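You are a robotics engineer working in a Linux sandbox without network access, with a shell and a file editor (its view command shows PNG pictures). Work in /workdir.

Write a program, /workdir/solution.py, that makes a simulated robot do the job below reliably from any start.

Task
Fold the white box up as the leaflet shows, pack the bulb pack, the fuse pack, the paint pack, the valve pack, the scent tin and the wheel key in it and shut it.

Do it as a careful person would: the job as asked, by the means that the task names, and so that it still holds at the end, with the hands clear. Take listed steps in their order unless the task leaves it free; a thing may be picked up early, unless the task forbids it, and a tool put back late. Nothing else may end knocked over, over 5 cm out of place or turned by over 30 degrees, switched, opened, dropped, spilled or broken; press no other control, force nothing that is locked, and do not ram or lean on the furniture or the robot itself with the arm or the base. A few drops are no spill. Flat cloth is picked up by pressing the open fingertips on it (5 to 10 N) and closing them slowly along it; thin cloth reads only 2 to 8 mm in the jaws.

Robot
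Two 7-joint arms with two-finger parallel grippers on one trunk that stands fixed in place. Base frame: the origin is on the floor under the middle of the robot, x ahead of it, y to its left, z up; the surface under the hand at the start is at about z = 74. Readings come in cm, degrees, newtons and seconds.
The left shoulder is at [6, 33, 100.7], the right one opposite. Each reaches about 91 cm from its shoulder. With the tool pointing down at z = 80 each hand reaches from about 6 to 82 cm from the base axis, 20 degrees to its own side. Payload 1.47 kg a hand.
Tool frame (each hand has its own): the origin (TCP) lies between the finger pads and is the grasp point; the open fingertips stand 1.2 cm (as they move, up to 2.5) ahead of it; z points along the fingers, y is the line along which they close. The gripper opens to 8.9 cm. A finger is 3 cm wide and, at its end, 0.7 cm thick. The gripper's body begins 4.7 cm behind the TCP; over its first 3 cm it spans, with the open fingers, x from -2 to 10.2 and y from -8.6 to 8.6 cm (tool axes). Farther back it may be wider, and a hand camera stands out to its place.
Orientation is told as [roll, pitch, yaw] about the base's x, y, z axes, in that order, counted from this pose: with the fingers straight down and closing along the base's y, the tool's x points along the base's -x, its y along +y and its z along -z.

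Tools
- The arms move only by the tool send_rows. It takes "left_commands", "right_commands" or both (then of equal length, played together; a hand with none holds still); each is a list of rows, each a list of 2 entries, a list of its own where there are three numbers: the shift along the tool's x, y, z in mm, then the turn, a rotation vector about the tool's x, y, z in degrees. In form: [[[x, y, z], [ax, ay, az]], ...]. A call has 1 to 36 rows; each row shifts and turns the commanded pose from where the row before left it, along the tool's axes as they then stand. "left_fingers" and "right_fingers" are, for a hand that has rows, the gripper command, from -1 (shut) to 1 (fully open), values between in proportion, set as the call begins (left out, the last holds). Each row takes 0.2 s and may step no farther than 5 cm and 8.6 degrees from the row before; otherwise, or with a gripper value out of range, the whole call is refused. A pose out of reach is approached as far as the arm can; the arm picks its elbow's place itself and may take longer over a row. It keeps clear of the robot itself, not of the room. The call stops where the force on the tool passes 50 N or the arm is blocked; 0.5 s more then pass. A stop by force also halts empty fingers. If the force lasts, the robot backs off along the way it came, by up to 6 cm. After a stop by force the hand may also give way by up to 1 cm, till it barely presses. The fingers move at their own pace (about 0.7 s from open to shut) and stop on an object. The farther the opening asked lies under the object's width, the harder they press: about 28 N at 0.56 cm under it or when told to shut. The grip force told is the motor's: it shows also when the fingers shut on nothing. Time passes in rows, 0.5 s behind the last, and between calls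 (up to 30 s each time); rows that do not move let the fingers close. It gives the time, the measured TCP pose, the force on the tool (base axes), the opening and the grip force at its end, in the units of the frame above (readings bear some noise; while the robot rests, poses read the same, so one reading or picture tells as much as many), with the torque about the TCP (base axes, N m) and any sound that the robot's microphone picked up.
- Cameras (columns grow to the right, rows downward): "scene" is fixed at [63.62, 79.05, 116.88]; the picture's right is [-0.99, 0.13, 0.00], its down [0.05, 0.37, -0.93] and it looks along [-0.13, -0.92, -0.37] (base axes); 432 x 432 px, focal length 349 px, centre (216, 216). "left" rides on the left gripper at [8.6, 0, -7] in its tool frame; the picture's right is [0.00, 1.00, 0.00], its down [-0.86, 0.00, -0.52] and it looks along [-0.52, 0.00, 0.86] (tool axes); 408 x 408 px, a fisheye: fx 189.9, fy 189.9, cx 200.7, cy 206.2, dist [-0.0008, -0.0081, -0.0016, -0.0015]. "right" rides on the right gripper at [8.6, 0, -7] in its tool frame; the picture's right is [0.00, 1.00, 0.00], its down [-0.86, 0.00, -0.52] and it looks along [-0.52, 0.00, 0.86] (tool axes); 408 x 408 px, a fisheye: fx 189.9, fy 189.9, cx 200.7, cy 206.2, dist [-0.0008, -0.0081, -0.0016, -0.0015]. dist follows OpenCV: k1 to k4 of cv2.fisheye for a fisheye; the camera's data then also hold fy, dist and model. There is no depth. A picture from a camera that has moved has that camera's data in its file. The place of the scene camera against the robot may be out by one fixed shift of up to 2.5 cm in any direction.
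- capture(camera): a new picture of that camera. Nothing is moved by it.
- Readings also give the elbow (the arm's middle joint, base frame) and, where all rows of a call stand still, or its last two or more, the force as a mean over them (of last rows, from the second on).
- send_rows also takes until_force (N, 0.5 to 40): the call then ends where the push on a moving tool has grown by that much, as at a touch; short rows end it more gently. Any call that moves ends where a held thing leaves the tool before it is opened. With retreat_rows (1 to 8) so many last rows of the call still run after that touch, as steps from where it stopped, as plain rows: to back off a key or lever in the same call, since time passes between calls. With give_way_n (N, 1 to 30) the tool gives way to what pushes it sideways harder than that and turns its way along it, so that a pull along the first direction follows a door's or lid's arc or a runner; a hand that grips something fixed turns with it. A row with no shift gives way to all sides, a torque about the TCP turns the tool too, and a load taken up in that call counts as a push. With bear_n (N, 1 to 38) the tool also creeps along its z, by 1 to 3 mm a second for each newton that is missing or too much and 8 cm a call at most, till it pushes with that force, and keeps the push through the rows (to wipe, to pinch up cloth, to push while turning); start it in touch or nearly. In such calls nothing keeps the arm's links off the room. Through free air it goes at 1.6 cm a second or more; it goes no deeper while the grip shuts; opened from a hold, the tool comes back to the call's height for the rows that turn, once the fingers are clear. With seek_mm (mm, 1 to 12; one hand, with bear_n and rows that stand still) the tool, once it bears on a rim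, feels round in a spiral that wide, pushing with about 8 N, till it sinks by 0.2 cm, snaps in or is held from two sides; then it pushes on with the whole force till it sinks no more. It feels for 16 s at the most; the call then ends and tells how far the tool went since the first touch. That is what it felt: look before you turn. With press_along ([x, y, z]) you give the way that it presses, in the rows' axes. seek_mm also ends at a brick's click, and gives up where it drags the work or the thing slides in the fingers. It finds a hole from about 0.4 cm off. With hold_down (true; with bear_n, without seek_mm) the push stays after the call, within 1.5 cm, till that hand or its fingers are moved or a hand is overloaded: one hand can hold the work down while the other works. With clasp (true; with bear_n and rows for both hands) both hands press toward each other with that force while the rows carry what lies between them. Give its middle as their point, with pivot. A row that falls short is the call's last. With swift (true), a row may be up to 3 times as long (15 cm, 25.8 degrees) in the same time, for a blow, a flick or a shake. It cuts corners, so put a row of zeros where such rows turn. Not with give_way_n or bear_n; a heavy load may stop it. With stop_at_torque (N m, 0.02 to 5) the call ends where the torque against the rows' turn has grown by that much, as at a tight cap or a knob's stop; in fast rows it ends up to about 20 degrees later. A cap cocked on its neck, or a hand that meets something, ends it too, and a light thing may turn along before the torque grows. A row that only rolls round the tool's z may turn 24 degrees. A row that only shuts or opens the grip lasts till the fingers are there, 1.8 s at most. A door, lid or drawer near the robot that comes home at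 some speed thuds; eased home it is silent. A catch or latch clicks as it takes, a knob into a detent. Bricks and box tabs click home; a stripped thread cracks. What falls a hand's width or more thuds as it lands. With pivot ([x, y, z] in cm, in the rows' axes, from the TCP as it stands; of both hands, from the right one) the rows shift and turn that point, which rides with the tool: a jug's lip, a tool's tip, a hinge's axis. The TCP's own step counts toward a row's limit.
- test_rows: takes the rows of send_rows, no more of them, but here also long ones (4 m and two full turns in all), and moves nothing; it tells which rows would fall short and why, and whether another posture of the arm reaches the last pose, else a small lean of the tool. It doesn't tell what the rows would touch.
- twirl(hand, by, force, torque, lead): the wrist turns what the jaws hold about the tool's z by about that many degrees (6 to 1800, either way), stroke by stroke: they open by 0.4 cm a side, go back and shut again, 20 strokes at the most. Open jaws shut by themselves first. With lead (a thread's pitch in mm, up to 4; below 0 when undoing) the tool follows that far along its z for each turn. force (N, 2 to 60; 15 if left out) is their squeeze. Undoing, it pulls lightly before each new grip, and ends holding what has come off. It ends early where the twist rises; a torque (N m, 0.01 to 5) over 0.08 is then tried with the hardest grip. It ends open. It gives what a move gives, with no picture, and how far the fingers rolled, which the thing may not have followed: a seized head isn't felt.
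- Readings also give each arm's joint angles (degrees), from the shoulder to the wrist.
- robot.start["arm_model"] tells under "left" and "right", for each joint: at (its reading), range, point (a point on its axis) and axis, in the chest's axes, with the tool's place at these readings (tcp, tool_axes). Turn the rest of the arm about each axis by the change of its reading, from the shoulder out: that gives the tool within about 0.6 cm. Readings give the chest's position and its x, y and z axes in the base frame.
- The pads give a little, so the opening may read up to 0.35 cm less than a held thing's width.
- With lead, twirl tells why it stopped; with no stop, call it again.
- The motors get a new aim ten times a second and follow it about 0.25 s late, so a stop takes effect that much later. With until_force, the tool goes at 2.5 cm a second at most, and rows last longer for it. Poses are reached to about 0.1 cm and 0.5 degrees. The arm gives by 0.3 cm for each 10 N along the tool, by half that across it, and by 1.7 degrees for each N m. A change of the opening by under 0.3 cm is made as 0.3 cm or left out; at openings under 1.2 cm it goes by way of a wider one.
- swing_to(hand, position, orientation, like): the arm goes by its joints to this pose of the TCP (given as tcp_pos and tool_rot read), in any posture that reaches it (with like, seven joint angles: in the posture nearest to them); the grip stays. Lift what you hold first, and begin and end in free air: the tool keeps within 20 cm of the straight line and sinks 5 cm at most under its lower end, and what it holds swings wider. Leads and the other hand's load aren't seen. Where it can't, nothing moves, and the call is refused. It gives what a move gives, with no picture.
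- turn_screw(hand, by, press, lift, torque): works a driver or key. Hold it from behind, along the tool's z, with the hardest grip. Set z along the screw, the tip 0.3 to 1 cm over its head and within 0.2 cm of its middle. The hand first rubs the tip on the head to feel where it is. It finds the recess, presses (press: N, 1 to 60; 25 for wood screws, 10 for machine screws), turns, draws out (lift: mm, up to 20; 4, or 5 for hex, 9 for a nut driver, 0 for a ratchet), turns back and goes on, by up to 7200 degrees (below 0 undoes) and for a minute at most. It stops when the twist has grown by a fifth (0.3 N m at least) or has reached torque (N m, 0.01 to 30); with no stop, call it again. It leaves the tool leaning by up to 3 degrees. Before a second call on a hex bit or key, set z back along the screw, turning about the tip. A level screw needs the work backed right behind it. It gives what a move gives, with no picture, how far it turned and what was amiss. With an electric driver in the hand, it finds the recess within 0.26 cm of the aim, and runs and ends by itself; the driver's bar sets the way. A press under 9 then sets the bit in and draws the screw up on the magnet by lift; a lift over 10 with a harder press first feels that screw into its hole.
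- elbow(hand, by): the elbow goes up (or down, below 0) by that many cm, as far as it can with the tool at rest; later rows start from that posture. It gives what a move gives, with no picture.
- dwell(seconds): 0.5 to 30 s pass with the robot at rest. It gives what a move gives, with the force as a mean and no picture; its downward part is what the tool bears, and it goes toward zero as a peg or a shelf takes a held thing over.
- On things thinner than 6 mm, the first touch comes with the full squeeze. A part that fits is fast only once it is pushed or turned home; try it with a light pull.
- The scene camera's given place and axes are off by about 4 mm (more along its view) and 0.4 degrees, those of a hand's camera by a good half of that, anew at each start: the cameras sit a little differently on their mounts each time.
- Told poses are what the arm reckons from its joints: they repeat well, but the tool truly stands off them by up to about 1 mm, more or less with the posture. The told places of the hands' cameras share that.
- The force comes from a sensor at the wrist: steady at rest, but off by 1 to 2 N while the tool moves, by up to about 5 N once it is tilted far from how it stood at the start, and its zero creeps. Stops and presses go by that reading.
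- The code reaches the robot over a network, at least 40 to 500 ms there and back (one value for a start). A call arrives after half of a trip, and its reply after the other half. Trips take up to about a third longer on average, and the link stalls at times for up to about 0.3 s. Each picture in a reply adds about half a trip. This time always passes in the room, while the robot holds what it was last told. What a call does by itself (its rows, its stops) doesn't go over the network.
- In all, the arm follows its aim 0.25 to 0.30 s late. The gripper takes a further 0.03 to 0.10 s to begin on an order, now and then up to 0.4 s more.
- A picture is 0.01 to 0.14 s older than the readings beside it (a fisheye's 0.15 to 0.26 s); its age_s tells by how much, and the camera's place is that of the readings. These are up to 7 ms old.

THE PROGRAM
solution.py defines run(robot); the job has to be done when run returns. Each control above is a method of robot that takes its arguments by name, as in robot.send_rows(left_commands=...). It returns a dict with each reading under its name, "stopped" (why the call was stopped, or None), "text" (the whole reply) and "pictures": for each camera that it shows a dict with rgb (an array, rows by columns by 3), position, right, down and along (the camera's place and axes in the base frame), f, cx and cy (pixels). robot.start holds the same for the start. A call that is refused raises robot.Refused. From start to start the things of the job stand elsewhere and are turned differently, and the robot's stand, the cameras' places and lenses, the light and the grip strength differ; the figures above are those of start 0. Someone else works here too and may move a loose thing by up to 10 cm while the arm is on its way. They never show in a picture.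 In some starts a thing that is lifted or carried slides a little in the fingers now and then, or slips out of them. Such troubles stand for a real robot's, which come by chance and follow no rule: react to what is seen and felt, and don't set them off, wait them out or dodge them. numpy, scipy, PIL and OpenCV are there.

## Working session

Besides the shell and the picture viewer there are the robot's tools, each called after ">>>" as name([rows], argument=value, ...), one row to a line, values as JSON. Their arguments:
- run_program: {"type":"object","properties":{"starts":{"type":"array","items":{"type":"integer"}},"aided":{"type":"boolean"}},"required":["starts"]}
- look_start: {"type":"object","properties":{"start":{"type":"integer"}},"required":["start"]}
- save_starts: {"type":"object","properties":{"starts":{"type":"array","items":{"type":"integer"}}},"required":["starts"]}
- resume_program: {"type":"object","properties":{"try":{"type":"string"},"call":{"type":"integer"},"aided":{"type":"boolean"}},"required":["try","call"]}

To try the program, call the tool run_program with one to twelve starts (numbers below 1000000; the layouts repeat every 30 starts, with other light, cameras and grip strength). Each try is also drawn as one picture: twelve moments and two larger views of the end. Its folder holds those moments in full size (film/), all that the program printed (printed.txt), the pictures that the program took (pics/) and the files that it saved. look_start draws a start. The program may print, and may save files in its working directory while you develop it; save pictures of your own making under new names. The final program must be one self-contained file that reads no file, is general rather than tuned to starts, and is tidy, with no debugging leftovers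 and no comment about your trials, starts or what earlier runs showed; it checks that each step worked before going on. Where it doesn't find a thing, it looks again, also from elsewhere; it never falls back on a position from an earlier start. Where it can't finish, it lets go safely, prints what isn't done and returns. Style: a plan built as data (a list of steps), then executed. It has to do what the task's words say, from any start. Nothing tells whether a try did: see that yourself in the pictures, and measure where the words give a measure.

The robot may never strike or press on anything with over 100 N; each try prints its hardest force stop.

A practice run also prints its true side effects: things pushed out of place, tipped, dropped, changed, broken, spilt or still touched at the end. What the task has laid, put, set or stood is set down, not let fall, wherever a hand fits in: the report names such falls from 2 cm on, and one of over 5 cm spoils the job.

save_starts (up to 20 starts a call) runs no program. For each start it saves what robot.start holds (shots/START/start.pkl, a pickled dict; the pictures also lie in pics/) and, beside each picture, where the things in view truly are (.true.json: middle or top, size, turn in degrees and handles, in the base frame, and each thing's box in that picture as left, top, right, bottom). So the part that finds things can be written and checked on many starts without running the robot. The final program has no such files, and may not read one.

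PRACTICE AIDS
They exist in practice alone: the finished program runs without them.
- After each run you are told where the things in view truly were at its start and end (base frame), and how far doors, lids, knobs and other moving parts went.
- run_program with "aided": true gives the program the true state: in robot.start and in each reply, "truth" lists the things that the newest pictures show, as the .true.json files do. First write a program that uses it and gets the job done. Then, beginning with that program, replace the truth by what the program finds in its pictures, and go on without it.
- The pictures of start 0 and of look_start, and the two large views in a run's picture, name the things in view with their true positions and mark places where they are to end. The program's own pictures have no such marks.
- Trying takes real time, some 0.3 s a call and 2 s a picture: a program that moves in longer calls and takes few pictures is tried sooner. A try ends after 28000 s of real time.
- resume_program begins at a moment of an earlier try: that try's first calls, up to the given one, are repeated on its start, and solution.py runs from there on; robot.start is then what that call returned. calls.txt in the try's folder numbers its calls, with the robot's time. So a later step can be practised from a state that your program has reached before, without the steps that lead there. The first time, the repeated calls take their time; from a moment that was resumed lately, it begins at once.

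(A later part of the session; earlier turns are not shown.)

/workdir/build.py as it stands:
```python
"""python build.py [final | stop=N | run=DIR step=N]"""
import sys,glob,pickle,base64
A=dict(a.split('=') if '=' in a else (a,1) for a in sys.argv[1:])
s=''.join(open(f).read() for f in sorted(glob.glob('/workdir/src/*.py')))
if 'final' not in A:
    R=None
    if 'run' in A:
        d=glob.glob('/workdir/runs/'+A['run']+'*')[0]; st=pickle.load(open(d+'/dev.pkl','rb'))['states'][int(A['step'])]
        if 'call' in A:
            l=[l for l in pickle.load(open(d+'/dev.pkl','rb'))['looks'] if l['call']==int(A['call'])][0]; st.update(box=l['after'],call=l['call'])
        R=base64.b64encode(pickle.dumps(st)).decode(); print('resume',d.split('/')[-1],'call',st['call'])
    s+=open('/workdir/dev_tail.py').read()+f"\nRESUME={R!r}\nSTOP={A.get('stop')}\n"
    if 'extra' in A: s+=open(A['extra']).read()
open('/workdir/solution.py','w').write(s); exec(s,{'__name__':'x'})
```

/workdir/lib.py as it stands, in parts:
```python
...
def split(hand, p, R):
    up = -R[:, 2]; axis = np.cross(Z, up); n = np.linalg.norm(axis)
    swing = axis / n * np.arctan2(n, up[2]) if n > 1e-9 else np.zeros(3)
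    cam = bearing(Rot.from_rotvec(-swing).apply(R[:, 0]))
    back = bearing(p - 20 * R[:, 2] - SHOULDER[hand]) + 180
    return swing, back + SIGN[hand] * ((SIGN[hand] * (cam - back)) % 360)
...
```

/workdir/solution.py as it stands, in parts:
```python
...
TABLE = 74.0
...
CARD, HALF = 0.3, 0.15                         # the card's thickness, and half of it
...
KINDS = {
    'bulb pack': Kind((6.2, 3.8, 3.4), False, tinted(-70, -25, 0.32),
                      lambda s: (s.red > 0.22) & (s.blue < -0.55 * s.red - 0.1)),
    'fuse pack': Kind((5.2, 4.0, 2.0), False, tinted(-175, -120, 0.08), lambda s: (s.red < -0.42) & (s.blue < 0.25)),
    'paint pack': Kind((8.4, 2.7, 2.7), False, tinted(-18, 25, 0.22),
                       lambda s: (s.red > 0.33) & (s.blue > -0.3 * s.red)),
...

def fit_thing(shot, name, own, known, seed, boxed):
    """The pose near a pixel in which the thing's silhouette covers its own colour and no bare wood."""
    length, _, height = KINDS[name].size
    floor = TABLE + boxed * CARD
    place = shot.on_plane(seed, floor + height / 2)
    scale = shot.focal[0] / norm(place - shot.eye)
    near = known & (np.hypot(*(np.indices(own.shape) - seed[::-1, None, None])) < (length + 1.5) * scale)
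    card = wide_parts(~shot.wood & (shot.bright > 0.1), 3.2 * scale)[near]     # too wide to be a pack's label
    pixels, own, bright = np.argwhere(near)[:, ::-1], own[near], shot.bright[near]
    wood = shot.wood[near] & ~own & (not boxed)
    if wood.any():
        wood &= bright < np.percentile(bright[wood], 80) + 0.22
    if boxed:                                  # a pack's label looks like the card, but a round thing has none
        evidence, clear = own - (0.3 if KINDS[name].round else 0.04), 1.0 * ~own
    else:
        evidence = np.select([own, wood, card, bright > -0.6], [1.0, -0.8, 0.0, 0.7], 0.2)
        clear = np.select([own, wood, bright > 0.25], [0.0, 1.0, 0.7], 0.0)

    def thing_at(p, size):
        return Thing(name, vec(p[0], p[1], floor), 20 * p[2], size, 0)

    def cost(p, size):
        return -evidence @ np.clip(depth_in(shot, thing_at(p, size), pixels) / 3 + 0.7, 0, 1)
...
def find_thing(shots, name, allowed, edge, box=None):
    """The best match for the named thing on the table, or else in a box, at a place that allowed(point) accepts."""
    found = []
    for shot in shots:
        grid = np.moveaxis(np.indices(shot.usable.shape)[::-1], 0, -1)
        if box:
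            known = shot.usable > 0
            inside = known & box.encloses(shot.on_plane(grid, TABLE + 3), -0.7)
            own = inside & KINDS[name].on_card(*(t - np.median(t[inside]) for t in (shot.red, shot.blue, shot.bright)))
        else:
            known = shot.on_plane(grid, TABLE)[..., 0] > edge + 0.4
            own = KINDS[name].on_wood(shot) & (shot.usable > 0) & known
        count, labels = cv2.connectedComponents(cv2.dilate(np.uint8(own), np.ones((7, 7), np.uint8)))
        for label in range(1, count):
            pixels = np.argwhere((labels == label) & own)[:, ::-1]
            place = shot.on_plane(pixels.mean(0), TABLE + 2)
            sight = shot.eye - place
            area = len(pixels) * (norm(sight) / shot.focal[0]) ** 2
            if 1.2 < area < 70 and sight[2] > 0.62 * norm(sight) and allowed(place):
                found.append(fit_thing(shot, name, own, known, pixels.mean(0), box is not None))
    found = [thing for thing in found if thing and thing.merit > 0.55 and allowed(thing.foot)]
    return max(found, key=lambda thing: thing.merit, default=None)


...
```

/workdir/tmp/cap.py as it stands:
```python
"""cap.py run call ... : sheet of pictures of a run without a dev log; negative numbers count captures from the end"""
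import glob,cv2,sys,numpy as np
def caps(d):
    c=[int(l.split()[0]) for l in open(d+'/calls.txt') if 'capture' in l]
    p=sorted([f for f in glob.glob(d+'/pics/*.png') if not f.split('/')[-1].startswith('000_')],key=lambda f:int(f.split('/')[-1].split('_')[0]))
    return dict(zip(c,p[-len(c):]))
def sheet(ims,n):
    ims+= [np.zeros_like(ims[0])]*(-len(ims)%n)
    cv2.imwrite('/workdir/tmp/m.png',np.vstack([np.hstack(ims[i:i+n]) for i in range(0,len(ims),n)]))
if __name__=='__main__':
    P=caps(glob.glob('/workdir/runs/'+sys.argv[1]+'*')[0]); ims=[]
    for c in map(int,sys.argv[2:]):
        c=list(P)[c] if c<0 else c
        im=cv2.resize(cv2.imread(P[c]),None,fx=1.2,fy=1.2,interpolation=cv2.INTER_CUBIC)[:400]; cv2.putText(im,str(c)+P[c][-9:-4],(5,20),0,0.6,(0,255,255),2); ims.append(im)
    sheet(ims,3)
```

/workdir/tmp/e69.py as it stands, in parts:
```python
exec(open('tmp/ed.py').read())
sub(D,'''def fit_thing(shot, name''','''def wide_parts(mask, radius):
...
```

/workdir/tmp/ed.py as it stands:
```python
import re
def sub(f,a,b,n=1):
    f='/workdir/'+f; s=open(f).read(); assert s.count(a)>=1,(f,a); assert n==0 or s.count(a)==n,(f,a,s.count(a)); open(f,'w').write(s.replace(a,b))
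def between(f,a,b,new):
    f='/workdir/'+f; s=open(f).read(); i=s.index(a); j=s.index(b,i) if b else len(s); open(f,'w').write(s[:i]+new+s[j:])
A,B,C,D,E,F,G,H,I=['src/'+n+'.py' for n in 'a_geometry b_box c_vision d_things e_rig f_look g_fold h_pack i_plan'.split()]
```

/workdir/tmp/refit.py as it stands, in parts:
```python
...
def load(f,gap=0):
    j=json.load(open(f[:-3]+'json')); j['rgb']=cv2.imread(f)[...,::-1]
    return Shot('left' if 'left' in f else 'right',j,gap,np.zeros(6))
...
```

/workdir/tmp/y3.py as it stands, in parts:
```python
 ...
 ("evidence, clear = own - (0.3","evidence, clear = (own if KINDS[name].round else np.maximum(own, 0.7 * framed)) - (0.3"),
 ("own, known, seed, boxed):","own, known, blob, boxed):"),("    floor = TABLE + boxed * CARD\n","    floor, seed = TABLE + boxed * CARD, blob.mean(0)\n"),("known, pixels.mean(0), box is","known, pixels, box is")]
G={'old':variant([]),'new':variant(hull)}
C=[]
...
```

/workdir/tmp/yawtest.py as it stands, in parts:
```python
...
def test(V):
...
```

```bash
cd /workdir/tmp && python - <<'E'
import pickle,cv2,numpy as np,collections
from cap import sheet
R=pickle.load(open('y3.pkl','rb'))
print(collections.Counter((r['old'] and r['old'][0],r['new'] and r['new'][0]) for f,n,r in R))
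ims=[]; per=collections.Counter()
def differs(r):
    if r['old'] is None or r['new'] is None or r['old'][:2]!=r['new'][:2]: return True
    i=cv2.intersectConvexConvex(r['old'][2],r['new'][2])[0]; return i/cv2.contourArea(r['old'][2])<0.88
for f,n,r in R:
    key=(f.split('/')[3].split('_')[1],n)
    if not differs(r) or per[key]>=2: continue
    per[key]+=1
    im=cv2.resize(cv2.imread(f),None,fx=1.4,fy=1.4,interpolation=cv2.INTER_CUBIC)
    for k,col in (('old',(255,0,255)),('new',(0,255,255))):
        if r[k]: cv2.polylines(im,[np.int32((r[k][2]+.5)*1.4)],True,col,1)
    im=im[40:330,140:420].copy()
    cv2.putText(im,'%s %s'%(f.split('/')[3],n[:5]),(2,12),0,0.42,(0,0,0),1)
    cv2.putText(im,' '.join('%s:%s'%(k,r[k] and (('amiss','ok')[r[k][0]],r[k][1][2])) for k in r).replace("'",''),(2,284),0,0.42,(0,255,255),1); ims.append(im)
print(len(ims)); sheet(ims[:20],5)
E
```

```text
Counter({(False, False): 75, (False, True): 1})
4
```

View /workdir/tmp/m.png

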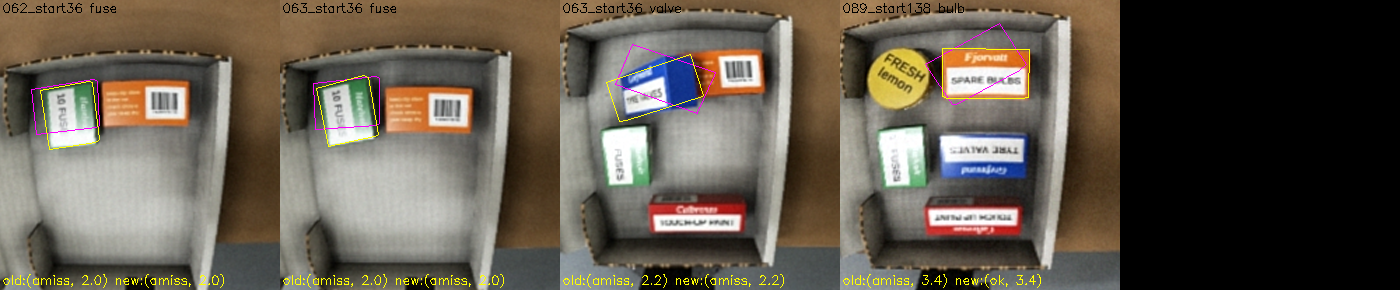

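```bash
cd /workdir && python - <<'E'
exec(open('tmp/ed.py').read())
sub(D,'''def fit_thing(shot, name, own, known, seed, boxed):
    """The pose near a pixel in which''','''def fit_thing(shot, name, own, known, blob, boxed):
    """The pose near a blob of pixels in which''')
sub(D,"    floor = TABLE + boxed * CARD\n","    floor, seed = TABLE + boxed * CARD, blob.mean(0)\n")
sub(D,'''    if boxed:                                  # a pack's label looks like the card, but a round thing has none
        evidence, clear = own - (0.3 if KINDS[name].round else 0.04), 1.0 * ~own
''','''    if boxed:                                  # a pack's label looks like the card, but its colour frames it
        framed = cv2.fillPoly(np.zeros(near.shape, np.uint8), [cv2.convexHull(np.int32(blob))], 1)[near]
        evidence = own - 0.3 if KINDS[name].round else np.maximum(own, 0.7 * framed) - 0.04
        clear = 1.0 * ~own
''')
sub(D,"known, pixels.mean(0), box is","known, pixels, box is")
E
diff -r tmp/src_098 src; (cd tmp && python -c "
from yawtest import *
test({'src':[]})"); python build.py final && awk 'length>120' solution.py | wc -l; cp solution.py tmp/final_099.py; rm -rf tmp/src_099; cp -r src tmp/src_099; md5sum solution.py
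```

```text
diff -r tmp/src_098/d_things.py src/d_things.py
87,88c87,88
< def fit_thing(shot, name, own, known, seed, boxed):
<     """The pose near a pixel in which the thing's silhouette covers its own colour and no bare wood."""
---
> def fit_thing(shot, name, own, known, blob, boxed):
>     """The pose near a blob of pixels in which the thing's silhouette covers its own colour and no bare wood."""
90c90
<     floor = TABLE + boxed * CARD
---
>     floor, seed = TABLE + boxed * CARD, blob.mean(0)
99,100c99,102
<     if boxed:                                  # a pack's label looks like the card, but a round thing has none
<         evidence, clear = own - (0.3 if KINDS[name].round else 0.04), 1.0 * ~own
---
>     if boxed:                                  # a pack's label looks like the card, but its colour frames it
>         framed = cv2.fillPoly(np.zeros(near.shape, np.uint8), [cv2.convexHull(np.int32(blob))], 1)[near]
>         evidence = own - 0.3 if KINDS[name].round else np.maximum(own, 0.7 * framed) - 0.04
>         clear = 1.0 * ~own
148c150
<                 found.append(fit_thing(shot, name, own, known, pixels.mean(0), box is not None))
---
>                 found.append(fit_thing(shot, name, own, known, pixels, box is not None))
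src final bulb  n 52 lost 0 yaw 0.5/1 pos 0.35/0.76 stance 0 amiss 0 merit 0.91
src final fuse  n 52 lost 0 yaw 1.0/3 pos 0.41/0.74 stance 0 amiss 0 merit 0.91
src final paint n 52 lost 0 yaw 1.4/3 pos 0.24/0.55 stance 0 amiss 0 merit 0.97
src final valve n 52 lost 0 yaw 0.7/2 pos 0.32/0.78 stance 0 amiss 0 merit 0.95
src close bulb  n 9 lost 0 yaw 0.5/1 pos 0.21/0.33 stance 0 amiss 0 merit 0.91
src close fuse  n 9 lost 0 yaw 0.2/0 pos 0.53/0.62 stance 0 amiss 0 merit 1.00
src close paint n 9 lost 0 yaw 1.5/2 pos 0.30/0.49 stance 0 amiss 0 merit 0.99
src close valve n 9 lost 0 yaw 0.2/0 pos 0.37/0.59 stance 0 amiss 0 merit 1.00
0
dea35938c3d147f2bc6cef17fbb50241  solution.py
```

>>> run_program(starts=[171,172,173,174,175,176,177,178,179,180,181,182])

```text
start 171: the program ran to its end; ended at 1289 s after 553 calls; force stops 0; side effects: none; picture: runs/099_start171/film.png
truly, at the start (base frame, cm): white box middle [58.2, 7.8, 74.1], turned -177.0 degrees; bulb pack middle [87.7, -29.8, 75.7], turned -153.0 degrees; white box inside top [58.2, 7.7, 74.3], turned -177.0 degrees; fuse pack middle [82.4, -38.7, 75.0], turned 5.0 degrees; paint pack middle [53.5, -39.7, 75.3], turned 16.0 degrees; valve pack middle [57.7, 40.5, 75.1], turned -100.0 degrees; scent tin middle [79.9, 24.2, 75.3], turned 177.0 degrees; wheel key middle [48.1, 30.7, 75.8], turned 41.0 degrees; white box right front ear middle [45.0, 17.8, 74.1], turned to -0.0 degrees (shut 90.0, open 0.0); white box inner wall middle [57.2, 23.8, 74.1], turned to 0.0 degrees (shut 90.0, open 0.0); white box wall top middle [57.4, 21.1, 74.1], turned to -0.0 degrees (shut 90.0, open 0.0); white box front wall middle [57.5, 18.4, 74.1], turned to -0.0 degrees (shut 90.0, open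 0.0); white box right lid wing middle [47.9, -13.8, 74.1], turned to 0.0 degrees (shut 90.0, open 0.0); white box right side middle [45.6, 7.1, 74.1], turned to 0.0 degrees (shut 90.0, open 0.0); white box right back ear middle [46.3, -3.4, 74.1], turned to 0.0 degrees (shut 90.0, open 0.0); white box lid middle [59.4, -12.8, 74.1], turned to 0.0 degrees (shut 90.0, open 0.0)
truly, at the end (base frame, cm): white box inside top [52.8, 8.9, 74.3], turned -180.0 degrees; white box wall top middle [52.8, 16.9, 78.9], turned to 90.7 degrees (shut 90.0, open 0.0); white box front wall middle [52.8, 17.3, 76.6], turned to 89.4 degrees (shut 90.0, open 0.0); white box inner wall middle [52.8, 16.5, 76.6], turned to 88.5 degrees (shut 90.0, open 0.0); white box lid flap middle [52.8, 16.1, 76.3], turned to 84.7 degrees (shut 90.0, open 0.0); white box lid middle [52.8, 8.4, 78.6], turned to 94.9 degrees (shut 90.0, open 0.0); white box right side middle [42.7, 9.0, 76.6], turned to 89.7 degrees (shut 90.0, open 0.0); white box left lid wing middle [62.5, 8.6, 76.8], turned to 91.2 degrees (shut 90.0, open 0.0); white box left side middle [63.0, 9.1, 76.6], turned to 89.7 degrees (shut 90.0, open 0.0); white box back wall middle [52.9, 0.8, 76.6], turned to 87.5 degrees (shut 90.0, open 0.0)
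truly, parts that move: white box right front ear turns from 90 (shut) to 0 (open) degrees: -0 at the start, -10 to 140.2 on the way, 89.6 at the end; white box inner wall turns from 90 (shut) to 0 (open) degrees: 0 at the start, 0 to 109 on the way, 88.5 at the end; white box wall top turns from 90 (shut) to 0 (open) degrees: -0 at the start, -0 to 98.6 on the way, 90.7 at the end; white box front wall turns from 90 (shut) to 0 (open) degrees: -0 at the start, -0 to 90.6 on the way, 89.4 at the end; white box right lid wing turns from 90 (shut) to 0 (open) degrees: 0 at the start, 0 to 150 on the way, 89.1 at the end; white box right side turns from 90 (shut) to 0 (open) degrees: 0 at the start, 0 to 139.3 on the way, 89.7 at the end; white box right back ear turns from 90 (shut) to 0 (open) degrees: 0 at the start, -9.9 to 145.5 on the way, 89.4 at the end; white box lid turns from 90 (shut) to 0 (open) degrees: 0 at the start, -1.4 to 94.9 on the way, 94.9 at the end
The box is folded, packed and shut.

start 172: the program ran to its end; ended at 1223 s after 575 calls; force stops 0; side effects: none; picture: runs/099_start172/film.png
truly, at the start (base frame, cm): white box middle [61.4, -2.8, 74.1], turned -5.0 degrees; bulb pack middle [50.0, -35.7, 75.7], turned 133.0 degrees; white box inside top [61.5, -2.6, 74.3], turned -5.0 degrees; fuse pack middle [47.1, -24.1, 75.0], turned -69.0 degrees; paint pack middle [57.7, -26.7, 75.3], turned 85.0 degrees; valve pack middle [84.2, 46.6, 75.1], turned 33.0 degrees; scent tin middle [59.0, 45.1, 75.3], turned 20.0 degrees; wheel key middle [46.3, 28.7, 75.8], turned 56.0 degrees; white box left front ear middle [48.0, -12.3, 74.1], turned to -0.0 degrees (shut 90.0, open 0.0); white box left side middle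 [48.9, -1.6, 74.1], turned to 0.0 degrees (shut 90.0, open 0.0); white box wall top middle [60.2, -16.0, 74.1], turned to -0.0 degrees (shut 90.0, open 0.0); white box front wall middle [60.5, -13.3, 74.1], turned to -0.0 degrees (shut 90.0, open 0.0); white box inner wall middle [60.0, -18.7, 74.1], turned to -0.0 degrees (shut 90.0, open 0.0); white box left lid wing middle [51.8, 19.1, 74.1], turned to 0.0 degrees (shut 90.0, open 0.0); white box left back ear middle [49.9, 8.9, 74.1], turned to 0.0 degrees (shut 90.0, open 0.0); white box lid flap middle [64.2, 27.3, 74.1], turned to 0.0 degrees (shut 90.0, open 0.0)
truly, at the end (base frame, cm): white box inside top [52.7, -8.8, 74.3], turned 0.0 degrees; white box wall top middle [52.7, -16.9, 79.0], turned to 88.2 degrees (shut 90.0, open 0.0); white box front wall middle [52.7, -17.2, 76.6], turned to 89.4 degrees (shut 90.0, open 0.0); white box inner wall middle [52.7, -16.5, 76.6], turned to 90.9 degrees (shut 90.0, open 0.0); white box lid flap middle [52.7, -16.0, 76.3], turned to 84.8 degrees (shut 90.0, open 0.0); white box lid middle [52.7, -8.3, 78.6], turned to 94.9 degrees (shut 90.0, open 0.0); white box left side middle [42.5, -9.0, 76.6], turned to 89.6 degrees (shut 90.0, open 0.0); white box right lid wing middle [62.3, -8.5, 76.8], turned to 93.1 degrees (shut 90.0, open 0.0); white box right side middle [62.9, -9.0, 76.6], turned to 89.6 degrees (shut 90.0, open 0.0); white box back wall middle [52.7, -0.7, 76.6], turned to 87.6 degrees (shut 90.0, open 0.0)
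truly, parts that move: white box left front ear turns from 90 (shut) to 0 (open) degrees: -0 at the start, -8.5 to 139.4 on the way, 89.6 at the end; white box left side turns from 90 (shut) to 0 (open) degrees: 0 at the start, 0 to 138.6 on the way, 89.6 at the end; white box wall top turns from 90 (shut) to 0 (open) degrees: -0 at the start, -0 to 99.7 on the way, 88.2 at the end; white box front wall turns from 90 (shut) to 0 (open) degrees: -0 at the start, -0 to 90.6 on the way, 89.4 at the end; white box inner wall turns from 90 (shut) to 0 (open) degrees: -0 at the start, -0 to 108.8 on the way, 90.9 at the end; white box left lid wing turns from 90 (shut) to 0 (open) degrees: 0 at the start, 0 to 150.3 on the way, 89.6 at the end; white box left back ear turns from 90 (shut) to 0 (open) degrees: 0 at the start, -8.5 to 149.1 on the way, 89.6 at the end; white box lid flap turns from 90 (shut) to 0 (open) degrees: 0 at the start, -0.8 to 105.9 on the way, 84.8 at the end
The box is folded, packed and shut.

start 173: the program ran to its end; ended at 1197 s after 538 calls; force stops 0; side effects: none; picture: runs/099_start173/film.png
truly, at the start (base frame, cm): white box middle [63.4, -19.6, 74.1], turned -2.0 degrees; bulb pack middle [59.4, -58.9, 75.7], turned 105.0 degrees; white box inside top [63.5, -19.4, 74.3], turned -2.0 degrees; fuse pack middle [48.7, -43.0, 75.0], turned -45.0 degrees; paint pack middle [45.8, -31.6, 75.3], turned -83.0 degrees; valve pack middle [53.3, 27.1, 75.1], turned -27.0 degrees; scent tin middle [65.2, 19.6, 75.3], turned 155.0 degrees; wheel key middle [72.5, 24.7, 75.8], turned -173.0 degrees; white box left front ear middle [50.6, -30.0, 74.1], turned to -0.0 degrees (shut 90.0, open 0.0); white box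 left lid wing middle [52.5, 1.7, 74.1], turned to 0.0 degrees (shut 90.0, open 0.0); white box inner wall middle [63.0, -35.6, 74.1], turned to 0.0 degrees (shut 90.0, open 0.0); white box wall top middle [63.1, -32.9, 74.1], turned to -0.0 degrees (shut 90.0, open 0.0); white box front wall middle [63.1, -30.2, 74.1], turned to -0.0 degrees (shut 90.0, open 0.0); white box left side middle [50.9, -19.2, 74.1], turned to 0.0 degrees (shut 90.0, open 0.0); white box lid flap middle [64.3, 10.6, 74.1], turned to 0.0 degrees (shut 90.0, open 0.0); white box left back ear middle [51.2, -8.7, 74.1], turned to 0.0 degrees (shut 90.0, open 0.0)
truly, at the end (base frame, cm): white box inside top [52.7, -9.0, 74.3], turned -1.0 degrees; white box wall top middle [52.6, -17.1, 79.0], turned to 89.0 degrees (shut 90.0, open 0.0); white box front wall middle [52.6, -17.4, 76.6], turned to 89.4 degrees (shut 90.0, open 0.0); white box inner wall middle [52.6, -16.7, 76.6], turned to 90.2 degrees (shut 90.0, open 0.0); white box lid flap middle [52.7, -16.2, 76.4], turned to 85.0 degrees (shut 90.0, open 0.0); white box lid middle [52.8, -8.5, 78.6], turned to 94.7 degrees (shut 90.0, open 0.0); white box left lid wing middle [43.0, -8.6, 76.8], turned to 89.2 degrees (shut 90.0, open 0.0); white box left side middle [42.6, -9.1, 76.6], turned to 89.6 degrees (shut 90.0, open 0.0); white box right lid wing middle [62.4, -8.9, 76.8], turned to 93.0 degrees (shut 90.0, open 0.0); white box right side middle [62.9, -9.3, 76.6], turned to 89.6 degrees (shut 90.0, open 0.0); white box back wall middle [52.9, -0.9, 76.6], turned to 87.5 degrees (shut 90.0, open 0.0)
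truly, parts that move: white box left front ear turns from 90 (shut) to 0 (open) degrees: -0 at the start, -5.3 to 139.6 on the way, 89.6 at the end; white box left lid wing turns from 90 (shut) to 0 (open) degrees: 0 at the start, 0 to 149.4 on the way, 89.2 at the end; white box inner wall turns from 90 (shut) to 0 (open) degrees: 0 at the start, 0 to 109.1 on the way, 90.2 at the end; white box wall top turns from 90 (shut) to 0 (open) degrees: -0 at the start, -0 to 98.2 on the way, 89 at the end; white box front wall turns from 90 (shut) to 0 (open) degrees: -0 at the start, -0 to 90.6 on the way, 89.4 at the end; white box left side turns from 90 (shut) to 0 (open) degrees: 0 at the start, 0 to 137 on the way, 89.6 at the end; white box lid flap turns from 90 (shut) to 0 (open) degrees: 0 at the start, 0 to 103.2 on the way, 85 at the end; white box left back ear turns from 90 (shut) to 0 (open) degrees: 0 at the start, -5.3 to 149 on the way, 89.7 at the end
The box is folded, packed and shut.

start 174: the program ran to its end; ended at 1283 s after 526 calls; force stops 0; side effects: none; picture: runs/099_start174/film.png
truly, at the start (base frame, cm): white box middle [57.5, -1.0, 74.1], turned -5.0 degrees; bulb pack middle [64.7, -36.9, 75.7], turned -84.0 degrees; white box inside top [57.6, -0.8, 74.3], turned -5.0 degrees; fuse pack middle [79.2, -31.6, 75.0], turned 13.0 degrees; paint pack middle [47.6, -33.4, 75.3], turned 37.0 degrees; valve pack middle [49.6, 39.5, 75.1], turned -144.0 degrees; scent tin middle [67.8, 35.7, 75.3], turned -172.0 degrees; wheel key middle [73.3, 53.2, 75.8], turned -30.0 degrees
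truly, at the end (base frame, cm): white box inside top [52.6, -8.7, 74.3], turned 0.0 degrees; white box wall top middle [52.6, -16.7, 79.0], turned to 88.8 degrees (shut 90.0, open 0.0); white box front wall middle [52.6, -17.1, 76.6], turned to 89.4 degrees (shut 90.0, open 0.0); white box inner wall middle [52.6, -16.4, 76.6], turned to 90.4 degrees (shut 90.0, open 0.0); white box lid flap middle [52.6, -15.9, 76.4], turned to 85.0 degrees (shut 90.0, open 0.0); white box lid middle [52.6, -8.2, 78.6], turned to 94.7 degrees (shut 90.0, open 0.0); white box left side middle [42.4, -8.9, 76.6], turned to 89.6 degrees (shut 90.0, open 0.0); white box right lid wing middle [62.3, -8.4, 76.8], turned to 89.3 degrees (shut 90.0, open 0.0); white box right side middle [62.7, -8.8, 76.6], turned to 89.6 degrees (shut 90.0, open 0.0); white box back wall middle [52.5, -0.6, 76.6], turned to 87.5 degrees (shut 90.0, open 0.0)
truly, parts that move: white box left lid wing turns from 90 (shut) to 0 (open) degrees: 0 at the start, 0 to 149.9 on the way, 89.3 at the end; white box left back ear turns from 90 (shut) to 0 (open) degrees: 0 at the start, -5.7 to 147.5 on the way, 89.6 at the end; white box lid turns from 90 (shut) to 0 (open) degrees: 0 at the start, -1.4 to 94.7 on the way, 94.7 at the end; white box lid flap turns from 90 (shut) to 0 (open) degrees: 0 at the start, 0 to 105 on the way, 85 at the end; white box back wall turns from 90 (shut) to 0 (open) degrees: -0 at the start, -0 to 90.5 on the way, 87.5 at the end; white box left side turns from 90 (shut) to 0 (open) degrees: 0 at the start, 0 to 137.2 on the way, 89.6 at the end; white box right lid wing turns from 90 (shut) to 0 (open) degrees: 0 at the start, 0 to 150.1 on the way, 89.3 at the end; white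 box right back ear turns from 90 (shut) to 0 (open) degrees: 0 at the start, -9.6 to 145.9 on the way, 89.5 at the end
The box is folded, packed and shut.

start 175: the program ran to its end; ended at 1373 s after 533 calls; force stops 0; side effects: none; picture: runs/099_start175/film.png
truly, at the start (base frame, cm): white box middle [47.1, -13.7, 74.1], turned -12.0 degrees; bulb pack middle [64.1, -32.3, 75.7], turned -18.0 degrees; white box inside top [47.2, -13.5, 74.3], turned -12.0 degrees; fuse pack middle [54.4, -49.5, 75.0], turned 3.0 degrees; paint pack middle [47.4, -41.1, 75.3], turned -8.0 degrees; valve pack middle [51.1, 29.0, 75.1], turned 118.0 degrees; scent tin middle [64.8, 34.2, 75.3], turned 32.0 degrees; wheel key middle [39.1, 28.7, 75.8], turned -97.0 degrees; white box left lid wing middle [40.3, 9.3, 74.1], turned to 0.0 degrees (shut 90.0, open 0.0); white box lid middle [51.5, 6.5, 74.1], turned to 0.0 degrees (shut 90.0, open 0.0); white box lid flap middle [53.6, 15.9, 74.1], turned to 0.0 degrees (shut 90.0, open 0.0); white box left back ear middle [37.1, -0.7, 74.1], turned to 0.0 degrees (shut 90.0, open 0.0); white box back wall middle [49.4, -3.3, 74.1], turned to -0.0 degrees (shut 90.0, open 0.0); white box wall top middle [44.3, -26.7, 74.1], turned to -0.0 degrees (shut 90.0, open 0.0); white box front wall middle [44.9, -24.0, 74.1], turned to -0.0 degrees (shut 90.0, open 0.0); white box inner wall middle [43.7, -29.3, 74.1], turned to -0.0 degrees (shut 90.0, open 0.0)
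truly, at the end (base frame, cm): white box middle [42.9, -9.2, 74.1], turned 0.0 degrees; white box inside top [42.9, -9.0, 74.3], turned 0.0 degrees; white box wall top middle [42.9, -17.0, 79.0], turned to 88.9 degrees (shut 90.0, open 0.0); white box front wall middle [42.9, -17.4, 76.6], turned to 89.4 degrees (shut 90.0, open 0.0); white box inner wall middle [42.9, -16.7, 76.6], turned to 90.3 degrees (shut 90.0, open 0.0); white box lid flap middle [42.9, -16.2, 76.3], turned to 84.8 degrees (shut 90.0, open 0.0); white box lid middle [42.9, -8.5, 78.6], turned to 94.9 degrees (shut 90.0, open 0.0); white box right lid wing middle [52.5, -8.8, 76.8], turned to 92.7 degrees (shut 90.0, open 0.0); white box right side middle [53.1, -9.2, 76.6], turned to 89.6 degrees (shut 90.0, open 0.0); white box left lid wing middle [33.2, -8.7, 76.8], turned to 89.3 degrees (shut 90.0, open 0.0); white box left side middle [32.8, -9.1, 76.6], turned to 89.6 degrees (shut 90.0, open 0.0); white box back wall middle [43.0, -0.9, 76.6], turned to 87.5 degrees (shut 90.0, open 0.0)
truly, parts that move: white box left lid wing turns from 90 (shut) to 0 (open) degrees: 0 at the start, 0 to 149.6 on the way, 89.3 at the end; white box lid turns from 90 (shut) to 0 (open) degrees: 0 at the start, -1.4 to 94.9 on the way, 94.9 at the end; white box lid flap turns from 90 (shut) to 0 (open) degrees: 0 at the start, -1 to 108.1 on the way, 84.8 at the end; white box left back ear turns from 90 (shut) to 0 (open) degrees: 0 at the start, -3.8 to 146.3 on the way, 89.9 at the end; white box back wall turns from 90 (shut) to 0 (open) degrees: -0 at the start, -0 to 90.5 on the way, 87.5 at the end; white box wall top turns from 90 (shut) to 0 (open) degrees: -0 at the start, -0 to 98.3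 on the way, 88.9 at the end; white box front wall turns from 90 (shut) to 0 (open) degrees: -0 at the start, -0 to 90.6 on the way, 89.4 at the end; white box inner wall turns from 90 (shut) to 0 (open) degrees: -0 at the start, -0 to 109.1 on the way, 90.3 at the end
The box is folded, packed and shut.

start 176: the program ran to its end; ended at 1405 s after 592 calls; force stops 0; side effects: none; picture: runs/099_start176/film.png
truly, at the start (base frame, cm): white box middle [60.1, -18.6, 74.1], turned 25.0 degrees; bulb pack middle [51.2, -60.3, 75.7], turned -130.0 degrees; white box inside top [60.1, -18.5, 74.3], turned 25.0 degrees; fuse pack middle [58.5, -51.6, 75.0], turned -142.0 degrees; paint pack middle [50.6, -42.6, 75.3], turned 167.0 degrees; valve pack middle [75.1, 12.4, 75.1], turned -63.0 degrees; scent tin middle [49.9, 30.3, 75.3], turned 77.0 degrees; wheel key middle [47.4, 21.3, 75.8], turned -169.0 degrees; white box lid flap middle [47.6, 8.9, 74.1], turned to 0.0 degrees (shut 90.0, open 0.0); white box lid middle [51.6, 0.1, 74.1], turned to -0.0 degrees (shut 90.0, open 0.0); white box left lid wing middle [40.9, -4.4, 74.1], turned to 0.0 degrees (shut 90.0, open 0.0); white box right lid wing middle [62.0, 5.2, 74.1], turned to 0.0 degrees (shut 90.0, open 0.0); white box back wall middle [55.8, -9.0, 74.1], turned to -0.0 degrees (shut 90.0, open 0.0); white box left back ear middle [44.4, -14.3, 74.1], turned to 0.0 degrees (shut 90.0, open 0.0); white box right back ear middle [67.2, -3.9, 74.1], turned to 0.0 degrees (shut 90.0, open 0.0); white box left front ear middle [53.2, -33.6, 74.1], turned to -0.0 degrees (shut 90.0, open 0.0)
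truly, at the end (base frame, cm): white box inside top [52.6, -8.8, 74.3], turned 0.0 degrees; white box wall top middle [52.7, -16.9, 79.0], turned to 89.1 degrees (shut 90.0, open 0.0); white box front wall middle [52.7, -17.2, 76.6], turned to 89.4 degrees (shut 90.0, open 0.0); white box inner wall middle [52.7, -16.5, 76.6], turned to 90.0 degrees (shut 90.0, open 0.0); white box lid flap middle [52.7, -16.0, 76.3], turned to 84.8 degrees (shut 90.0, open 0.0); white box lid middle [52.6, -8.3, 78.6], turned to 94.9 degrees (shut 90.0, open 0.0); white box left side middle [42.5, -9.0, 76.6], turned to 89.6 degrees (shut 90.0, open 0.0); white box right lid wing middle [62.3, -8.5, 76.8], turned to 92.5 degrees (shut 90.0, open 0.0); white box right side middle [62.8, -9.0, 76.6], turned to 89.6 degrees (shut 90.0, open 0.0); white box back wall middle [52.6, -0.7, 76.6], turned to 87.6 degrees (shut 90.0, open 0.0)
truly, parts that move: white box lid flap turns from 90 (shut) to 0 (open) degrees: 0 at the start, 0 to 104 on the way, 84.8 at the end; white box lid turns from 90 (shut) to 0 (open) degrees: -0 at the start, -1.4 to 94.9 on the way, 94.9 at the end; white box left lid wing turns from 90 (shut) to 0 (open) degrees: 0 at the start, 0 to 150.3 on the way, 89.8 at the end; white box right lid wing turns from 90 (shut) to 0 (open) degrees: 0 at the start, 0 to 155.1 on the way, 92.5 at the end; white box back wall turns from 90 (shut) to 0 (open) degrees: -0 at the start, -0.8 to 90.5 on the way, 87.6 at the end; white box left back ear turns from 90 (shut) to 0 (open) degrees: 0 at the start, -9.3 to 147.3 on the way, 89.5 at the end; white box right back ear turns from 90 (shut) to 0 (open) degrees: 0 at the start, -14 to 148.1 on the way, 89.5 at the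 end; white box left front ear turns from 90 (shut) to 0 (open) degrees: -0 at the start, -9.4 to 139.3 on the way, 89.6 at the end
While trying to make room for the folding: the fingers met something at the scent tin.
The box is folded, packed and shut.

start 177: the program ran to its end; ended at 1176 s after 532 calls; force stops 0; side effects: none; picture: runs/099_start177/film.png
truly, at the start (base frame, cm): white box middle [62.8, -10.6, 74.1], turned -6.0 degrees; bulb pack middle [64.7, -43.3, 75.7], turned 31.0 degrees; white box inside top [62.8, -10.4, 74.3], turned -6.0 degrees; fuse pack middle [50.8, -33.8, 75.0], turned 93.0 degrees; paint pack middle [52.5, -43.7, 75.3], turned -121.0 degrees; valve pack middle [56.5, 37.6, 75.1], turned -151.0 degrees; scent tin middle [55.8, 27.1, 75.3], turned -105.0 degrees; wheel key middle [47.4, 19.8, 75.8], turned -37.0 degrees; white box left lid wing middle [53.4, 11.4, 74.1], turned to 0.0 degrees (shut 90.0, open 0.0); white box left back ear middle [51.4, 1.1, 74.1], turned to 0.0 degrees (shut 90.0, open 0.0); white box lid middle [64.9, 9.9, 74.1], turned to 0.0 degrees (shut 90.0, open 0.0); white box lid flap middle [65.9, 19.5, 74.1], turned to 0.0 degrees (shut 90.0, open 0.0); white box left side middle [50.3, -9.3, 74.1], turned to 0.0 degrees (shut 90.0, open 0.0); white box back wall middle [63.9, -0.1, 74.1], turned to -0.0 degrees (shut 90.0, open 0.0); white box left front ear middle [49.3, -20.0, 74.1], turned to -0.0 degrees (shut 90.0, open 0.0); white box inner wall middle [61.2, -26.5, 74.1], turned to 0.0 degrees (shut 90.0, open 0.0)
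truly, at the end (base frame, cm): white box inside top [52.7, -8.9, 74.3], turned 0.0 degrees; white box wall top middle [52.7, -16.9, 79.0], turned to 89.5 degrees (shut 90.0, open 0.0); white box front wall middle [52.7, -17.2, 76.6], turned to 89.4 degrees (shut 90.0, open 0.0); white box inner wall middle [52.7, -16.5, 76.6], turned to 89.7 degrees (shut 90.0, open 0.0); white box lid flap middle [52.7, -16.1, 76.4], turned to 84.9 degrees (shut 90.0, open 0.0); white box lid middle [52.7, -8.3, 78.6], turned to 94.7 degrees (shut 90.0, open 0.0); white box left side middle [42.5, -9.1, 76.6], turned to 89.6 degrees (shut 90.0, open 0.0); white box right lid wing middle [62.3, -8.6, 76.8], turned to 92.3 degrees (shut 90.0, open 0.0); white box right side middle [62.8, -9.0, 76.6], turned to 89.6 degrees (shut 90.0, open 0.0); white box back wall middle [52.6, -0.8, 76.6], turned to 87.5 degrees (shut 90.0, open 0.0)
truly, parts that move: white box left lid wing turns from 90 (shut) to 0 (open) degrees: 0 at the start, 0 to 149.9 on the way, 89.5 at the end; white box left back ear turns from 90 (shut) to 0 (open) degrees: 0 at the start, -7.4 to 146.7 on the way, 89.5 at the end; white box lid turns from 90 (shut) to 0 (open) degrees: 0 at the start, -1.4 to 94.7 on the way, 94.7 at the end; white box lid flap turns from 90 (shut) to 0 (open) degrees: 0 at the start, 0 to 105.8 on the way, 84.9 at the end; white box left side turns from 90 (shut) to 0 (open) degrees: 0 at the start, 0 to 137.9 on the way, 89.6 at the end; white box back wall turns from 90 (shut) to 0 (open) degrees: -0 at the start, -1.3 to 90.5 on the way, 87.5 at the end; white box left front ear turns from 90 (shut) to 0 (open) degrees: -0 at the start, -7.4 to 137.6 on the way, 89.6 at the end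; white box inner wall turns from 90 (shut) to 0 (open) degrees: 0 at the start, 0 to 109.2 on the way, 89.7 at the end
The box is folded, packed and shut.

start 178: the program ran to its end; ended at 1328 s after 550 calls; force stops 0; side effects: none; picture: runs/099_start178/film.png
truly, at the start (base frame, cm): white box middle [57.4, -12.4, 74.1], turned 5.0 degrees; bulb pack middle [68.1, -48.5, 75.7], turned -125.0 degrees; white box inside top [57.4, -12.2, 74.3], turned 5.0 degrees; fuse pack middle [79.0, -26.8, 75.0], turned -150.0 degrees; paint pack middle [61.0, -44.0, 75.3], turned 77.0 degrees; valve pack middle [66.8, 36.3, 75.1], turned 30.0 degrees; scent tin middle [54.1, 28.3, 75.3], turned -149.0 degrees; wheel key middle [69.3, 25.7, 75.8], turned 4.0 degrees; white box left lid wing middle [44.0, 7.4, 74.1], turned to 0.0 degrees (shut 90.0, open 0.0); white box lid middle [55.5, 8.2, 74.1], turned to 0.0 degrees (shut 90.0, open 0.0); white box lid flap middle [54.7, 17.7, 74.1], turned to 0.0 degrees (shut 90.0, open 0.0); white box left back ear middle [43.9, -3.0, 74.1], turned to 0.0 degrees (shut 90.0, open 0.0); white box back wall middle [56.4, -1.9, 74.1], turned to -0.0 degrees (shut 90.0, open 0.0); white box right lid wing middle [67.0, 9.5, 74.1], turned to 0.0 degrees (shut 90.0, open 0.0); white box left side middle [44.9, -13.5, 74.1], turned to 0.0 degrees (shut 90.0, open 0.0); white box right back ear middle [68.9, -0.8, 74.1], turned to 0.0 degrees (shut 90.0, open 0.0)
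truly, at the end (base frame, cm): white box inside top [52.7, -8.8, 74.3], turned 0.0 degrees; white box wall top middle [52.8, -16.8, 79.0], turned to 89.2 degrees (shut 90.0, open 0.0); white box front wall middle [52.8, -17.2, 76.6], turned to 89.4 degrees (shut 90.0, open 0.0); white box inner wall middle [52.8, -16.5, 76.6], turned to 89.9 degrees (shut 90.0, open 0.0); white box lid flap middle [52.8, -16.0, 76.4], turned to 85.0 degrees (shut 90.0, open 0.0); white box lid middle [52.7, -8.3, 78.6], turned to 94.7 degrees (shut 90.0, open 0.0); white box left lid wing middle [43.0, -8.5, 76.8], turned to 89.2 degrees (shut 90.0, open 0.0); white box left side middle [42.6, -9.0, 76.6], turned to 89.6 degrees (shut 90.0, open 0.0); white box right lid wing middle [62.4, -8.5, 76.8], turned to 92.0 degrees (shut 90.0, open 0.0); white box right side middle [62.9, -9.0, 76.6], turned to 89.6 degrees (shut 90.0, open 0.0); white box back wall middle [52.7, -0.7, 76.6], turned to 87.5 degrees (shut 90.0, open 0.0)
truly, parts that move: white box left lid wing turns from 90 (shut) to 0 (open) degrees: 0 at the start, 0 to 149.9 on the way, 89.2 at the end; white box lid turns from 90 (shut) to 0 (open) degrees: 0 at the start, -1.4 to 94.7 on the way, 94.7 at the end; white box lid flap turns from 90 (shut) to 0 (open) degrees: 0 at the start, 0 to 102.9 on the way, 85 at the end; white box left back ear turns from 90 (shut) to 0 (open) degrees: 0 at the start, -4.6 to 147.3 on the way, 89.5 at the end; white box back wall turns from 90 (shut) to 0 (open) degrees: -0 at the start, -0.1 to 90.5 on the way, 87.5 at the end; white box right lid wing turns from 90 (shut) to 0 (open) degrees: 0 at the start, 0 to 154.8 on the way, 92 at the end; white box left side turns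 from 90 (shut) to 0 (open) degrees: 0 at the start, 0 to 136.7 on the way, 89.6 at the end; white box right back ear turns from 90 (shut) to 0 (open) degrees: 0 at the start, -12.4 to 142.2 on the way, 89.4 at the end
While trying to pack the bulb pack: the fingers met something at the bulb pack.
The box is folded, packed and shut.

start 179: the program ran to its end; ended at 1174 s after 539 calls; force stops 0; side effects: none; picture: runs/099_start179/film.png
truly, at the start (base frame, cm): white box middle [55.7, -15.6, 74.1], turned 24.0 degrees; bulb pack middle [68.6, -38.5, 75.7], turned 17.0 degrees; white box inside top [55.6, -15.4, 74.3], turned 24.0 degrees; fuse pack middle [50.8, -40.0, 75.0], turned -20.0 degrees; paint pack middle [45.7, -48.7, 75.3], turned -14.0 degrees; valve pack middle [61.7, 19.8, 75.1], turned 75.0 degrees; scent tin middle [50.0, 41.4, 75.3], turned 117.0 degrees; wheel key middle [43.7, 25.4, 75.8], turned 161.0 degrees; white box lid flap middle [43.3, 12.0, 74.1], turned to 0.0 degrees (shut 90.0, open 0.0); white box lid middle [47.2, 3.2, 74.1], turned to -0.0 degrees (shut 90.0, open 0.0); white box left side middle [44.2, -20.7, 74.1], turned to 0.0 degrees (shut 90.0, open 0.0); white box right lid wing middle [57.6, 8.2, 74.1], turned to 0.0 degrees (shut 90.0, open 0.0); white box left front ear middle [48.6, -30.5, 74.1], turned to -0.0 degrees (shut 90.0, open 0.0); white box left lid wing middle [36.6, -1.2, 74.1], turned to 0.0 degrees (shut 90.0, open 0.0); white box left back ear middle [39.9, -11.1, 74.1], turned to 0.0 degrees (shut 90.0, open 0.0); white box back wall middle [51.4, -5.9, 74.1], turned to -0.0 degrees (shut 90.0, open 0.0)
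truly, at the end (base frame, cm): white box inside top [47.7, -8.9, 74.3], turned 0.0 degrees; white box wall top middle [47.7, -16.9, 79.0], turned to 88.2 degrees (shut 90.0, open 0.0); white box front wall middle [47.7, -17.3, 76.6], turned to 89.4 degrees (shut 90.0, open 0.0); white box inner wall middle [47.7, -16.6, 76.6], turned to 90.9 degrees (shut 90.0, open 0.0); white box lid flap middle [47.7, -16.1, 76.3], turned to 84.7 degrees (shut 90.0, open 0.0); white box lid middle [47.7, -8.4, 78.6], turned to 94.9 degrees (shut 90.0, open 0.0); white box left side middle [37.6, -9.0, 76.6], turned to 89.6 degrees (shut 90.0, open 0.0); white box right lid wing middle [57.4, -8.7, 76.8], turned to 91.6 degrees (shut 90.0, open 0.0); white box right side middle [57.9, -9.2, 76.6], turned to 89.6 degrees (shut 90.0, open 0.0); white box back wall middle [47.8, -0.8, 76.6], turned to 87.5 degrees (shut 90.0, open 0.0)
truly, parts that move: white box lid flap turns from 90 (shut) to 0 (open) degrees: 0 at the start, 0 to 101 on the way, 84.7 at the end; white box lid turns from 90 (shut) to 0 (open) degrees: -0 at the start, -1.9 to 94.9 on the way, 94.9 at the end; white box left side turns from 90 (shut) to 0 (open) degrees: 0 at the start, 0 to 138.7 on the way, 89.6 at the end; white box right lid wing turns from 90 (shut) to 0 (open) degrees: 0 at the start, 0 to 154.2 on the way, 91.6 at the end; white box left front ear turns from 90 (shut) to 0 (open) degrees: -0 at the start, -8.7 to 138.1 on the way, 89.6 at the end; white box left lid wing turns from 90 (shut) to 0 (open) degrees: 0 at the start, 0 to 150.3 on the way, 89.5 at the end; white box left back ear turns from 90 (shut) to 0 (open) degrees: 0 at the start, -8.7 to 145.2 on the way, 90.6 at the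 end; white box back wall turns from 90 (shut) to 0 (open) degrees: -0 at the start, -0 to 90.5 on the way, 87.5 at the end
The box is folded, packed and shut.

start 180: the program ran to its end; ended at 1447 s after 591 calls; force stops 0; side effects: none; picture: runs/099_start180/film.png
truly, at the start (base frame, cm): white box middle [56.6, -8.9, 74.1], turned -25.0 degrees; bulb pack middle [50.1, -35.8, 75.7], turned 9.0 degrees; white box inside top [56.7, -8.7, 74.3], turned -25.0 degrees; fuse pack middle [73.3, -42.0, 75.0], turned -138.0 degrees; paint pack middle [58.9, -40.0, 75.3], turned 77.0 degrees; valve pack middle [46.9, 16.1, 75.1], turned -67.0 degrees; scent tin middle [44.0, 29.5, 75.3], turned 1.0 degrees; wheel key middle [58.3, 26.6, 75.8], turned 89.0 degrees; white box inner wall middle [49.9, -23.4, 74.1], turned to 0.0 degrees (shut 90.0, open 0.0); white box left front ear middle [40.7, -13.4, 74.1], turned to -0.0 degrees (shut 90.0, open 0.0); white box wall top middle [51.0, -21.0, 74.1], turned to -0.0 degrees (shut 90.0, open 0.0); white box front wall middle [52.2, -18.5, 74.1], turned to -0.0 degrees (shut 90.0, open 0.0); white box left back ear middle [49.6, 5.9, 74.1], turned to 0.0 degrees (shut 90.0, open 0.0); white box left side middle [45.2, -3.6, 74.1], turned to 0.0 degrees (shut 90.0, open 0.0); white box left lid wing middle [54.8, 15.0, 74.1], turned to 0.0 degrees (shut 90.0, open 0.0); white box right front ear middle [63.5, -23.9, 74.1], turned to -0.0 degrees (shut 90.0, open 0.0)
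truly, at the end (base frame, cm): white box inside top [47.9, -8.8, 74.3], turned -1.0 degrees; white box wall top middle [47.8, -16.8, 79.0], turned to 89.0 degrees (shut 90.0, open 0.0); white box front wall middle [47.8, -17.2, 76.6], turned to 89.4 degrees (shut 90.0, open 0.0); white box inner wall middle [47.8, -16.5, 76.6], turned to 90.2 degrees (shut 90.0, open 0.0); white box lid flap middle [47.8, -16.0, 76.3], turned to 84.8 degrees (shut 90.0, open 0.0); white box lid middle [47.9, -8.3, 78.6], turned to 94.9 degrees (shut 90.0, open 0.0); white box left side middle [37.7, -8.9, 76.6], turned to 89.7 degrees (shut 90.0, open 0.0); white box right lid wing middle [57.5, -8.6, 76.8], turned to 91.0 degrees (shut 90.0, open 0.0); white box right side middle [58.0, -9.1, 76.6], turned to 89.7 degrees (shut 90.0, open 0.0); white box back wall middle [48.0, -0.7, 76.6], turned to 87.5 degrees (shut 90.0, open 0.0)
truly, parts that move: white box inner wall turns from 90 (shut) to 0 (open) degrees: 0 at the start, 0 to 109.5 on the way, 90.2 at the end; white box left front ear turns from 90 (shut) to 0 (open) degrees: -0 at the start, -11.3 to 138.2 on the way, 89.6 at the end; white box wall top turns from 90 (shut) to 0 (open) degrees: -0 at the start, -0 to 98.5 on the way, 89 at the end; white box front wall turns from 90 (shut) to 0 (open) degrees: -0 at the start, -0 to 91 on the way, 89.4 at the end; white box left back ear turns from 90 (shut) to 0 (open) degrees: 0 at the start, -11.3 to 146.6 on the way, 89.5 at the end; white box left side turns from 90 (shut) to 0 (open) degrees: 0 at the start, 0 to 139.9 on the way, 89.7 at the end; white box left lid wing turns from 90 (shut) to 0 (open) degrees: 0 at the start, 0 to 150.8 on the way, 90 at the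 end; white box right front ear turns from 90 (shut) to 0 (open) degrees: -0 at the start, -9.2 to 140.4 on the way, 89.6 at the end
While trying to make room for the folding: a thing slipped out of the fingers.
While trying to make room for the folding: a thing slipped out of the fingers.
The box is folded, packed and shut.

start 181: the program ran to its end; ended at 1354 s after 528 calls; force stops 0; side effects: none; picture: runs/099_start181/film.png
truly, at the start (base frame, cm): white box middle [62.6, -14.9, 74.1], turned -6.0 degrees; bulb pack middle [80.9, -36.2, 75.7], turned -39.0 degrees; white box inside top [62.6, -14.8, 74.3], turned -6.0 degrees; fuse pack middle [68.1, -47.3, 75.0], turned 18.0 degrees; paint pack middle [52.2, -49.0, 75.3], turned 111.0 degrees; valve pack middle [57.4, 39.4, 75.1], turned -100.0 degrees; scent tin middle [81.6, 18.1, 75.3], turned -147.0 degrees; wheel key middle [48.2, 5.9, 75.8], turned -166.0 degrees; white box left lid wing middle [53.3, 7.1, 74.1], turned to 0.0 degrees (shut 90.0, open 0.0); white box left front ear middle [49.0, -24.3, 74.1], turned to -0.0 degrees (shut 90.0, open 0.0); white box left back ear middle [51.2, -3.2, 74.1], turned to 0.0 degrees (shut 90.0, open 0.0); white box lid middle [64.8, 5.6, 74.1], turned to 0.0 degrees (shut 90.0, open 0.0); white box lid flap middle [65.8, 15.1, 74.1], turned to 0.0 degrees (shut 90.0, open 0.0); white box inner wall middle [60.9, -30.9, 74.1], turned to -0.0 degrees (shut 90.0, open 0.0); white box wall top middle [61.2, -28.2, 74.1], turned to -0.0 degrees (shut 90.0, open 0.0); white box front wall middle [61.5, -25.5, 74.1], turned to -0.0 degrees (shut 90.0, open 0.0)
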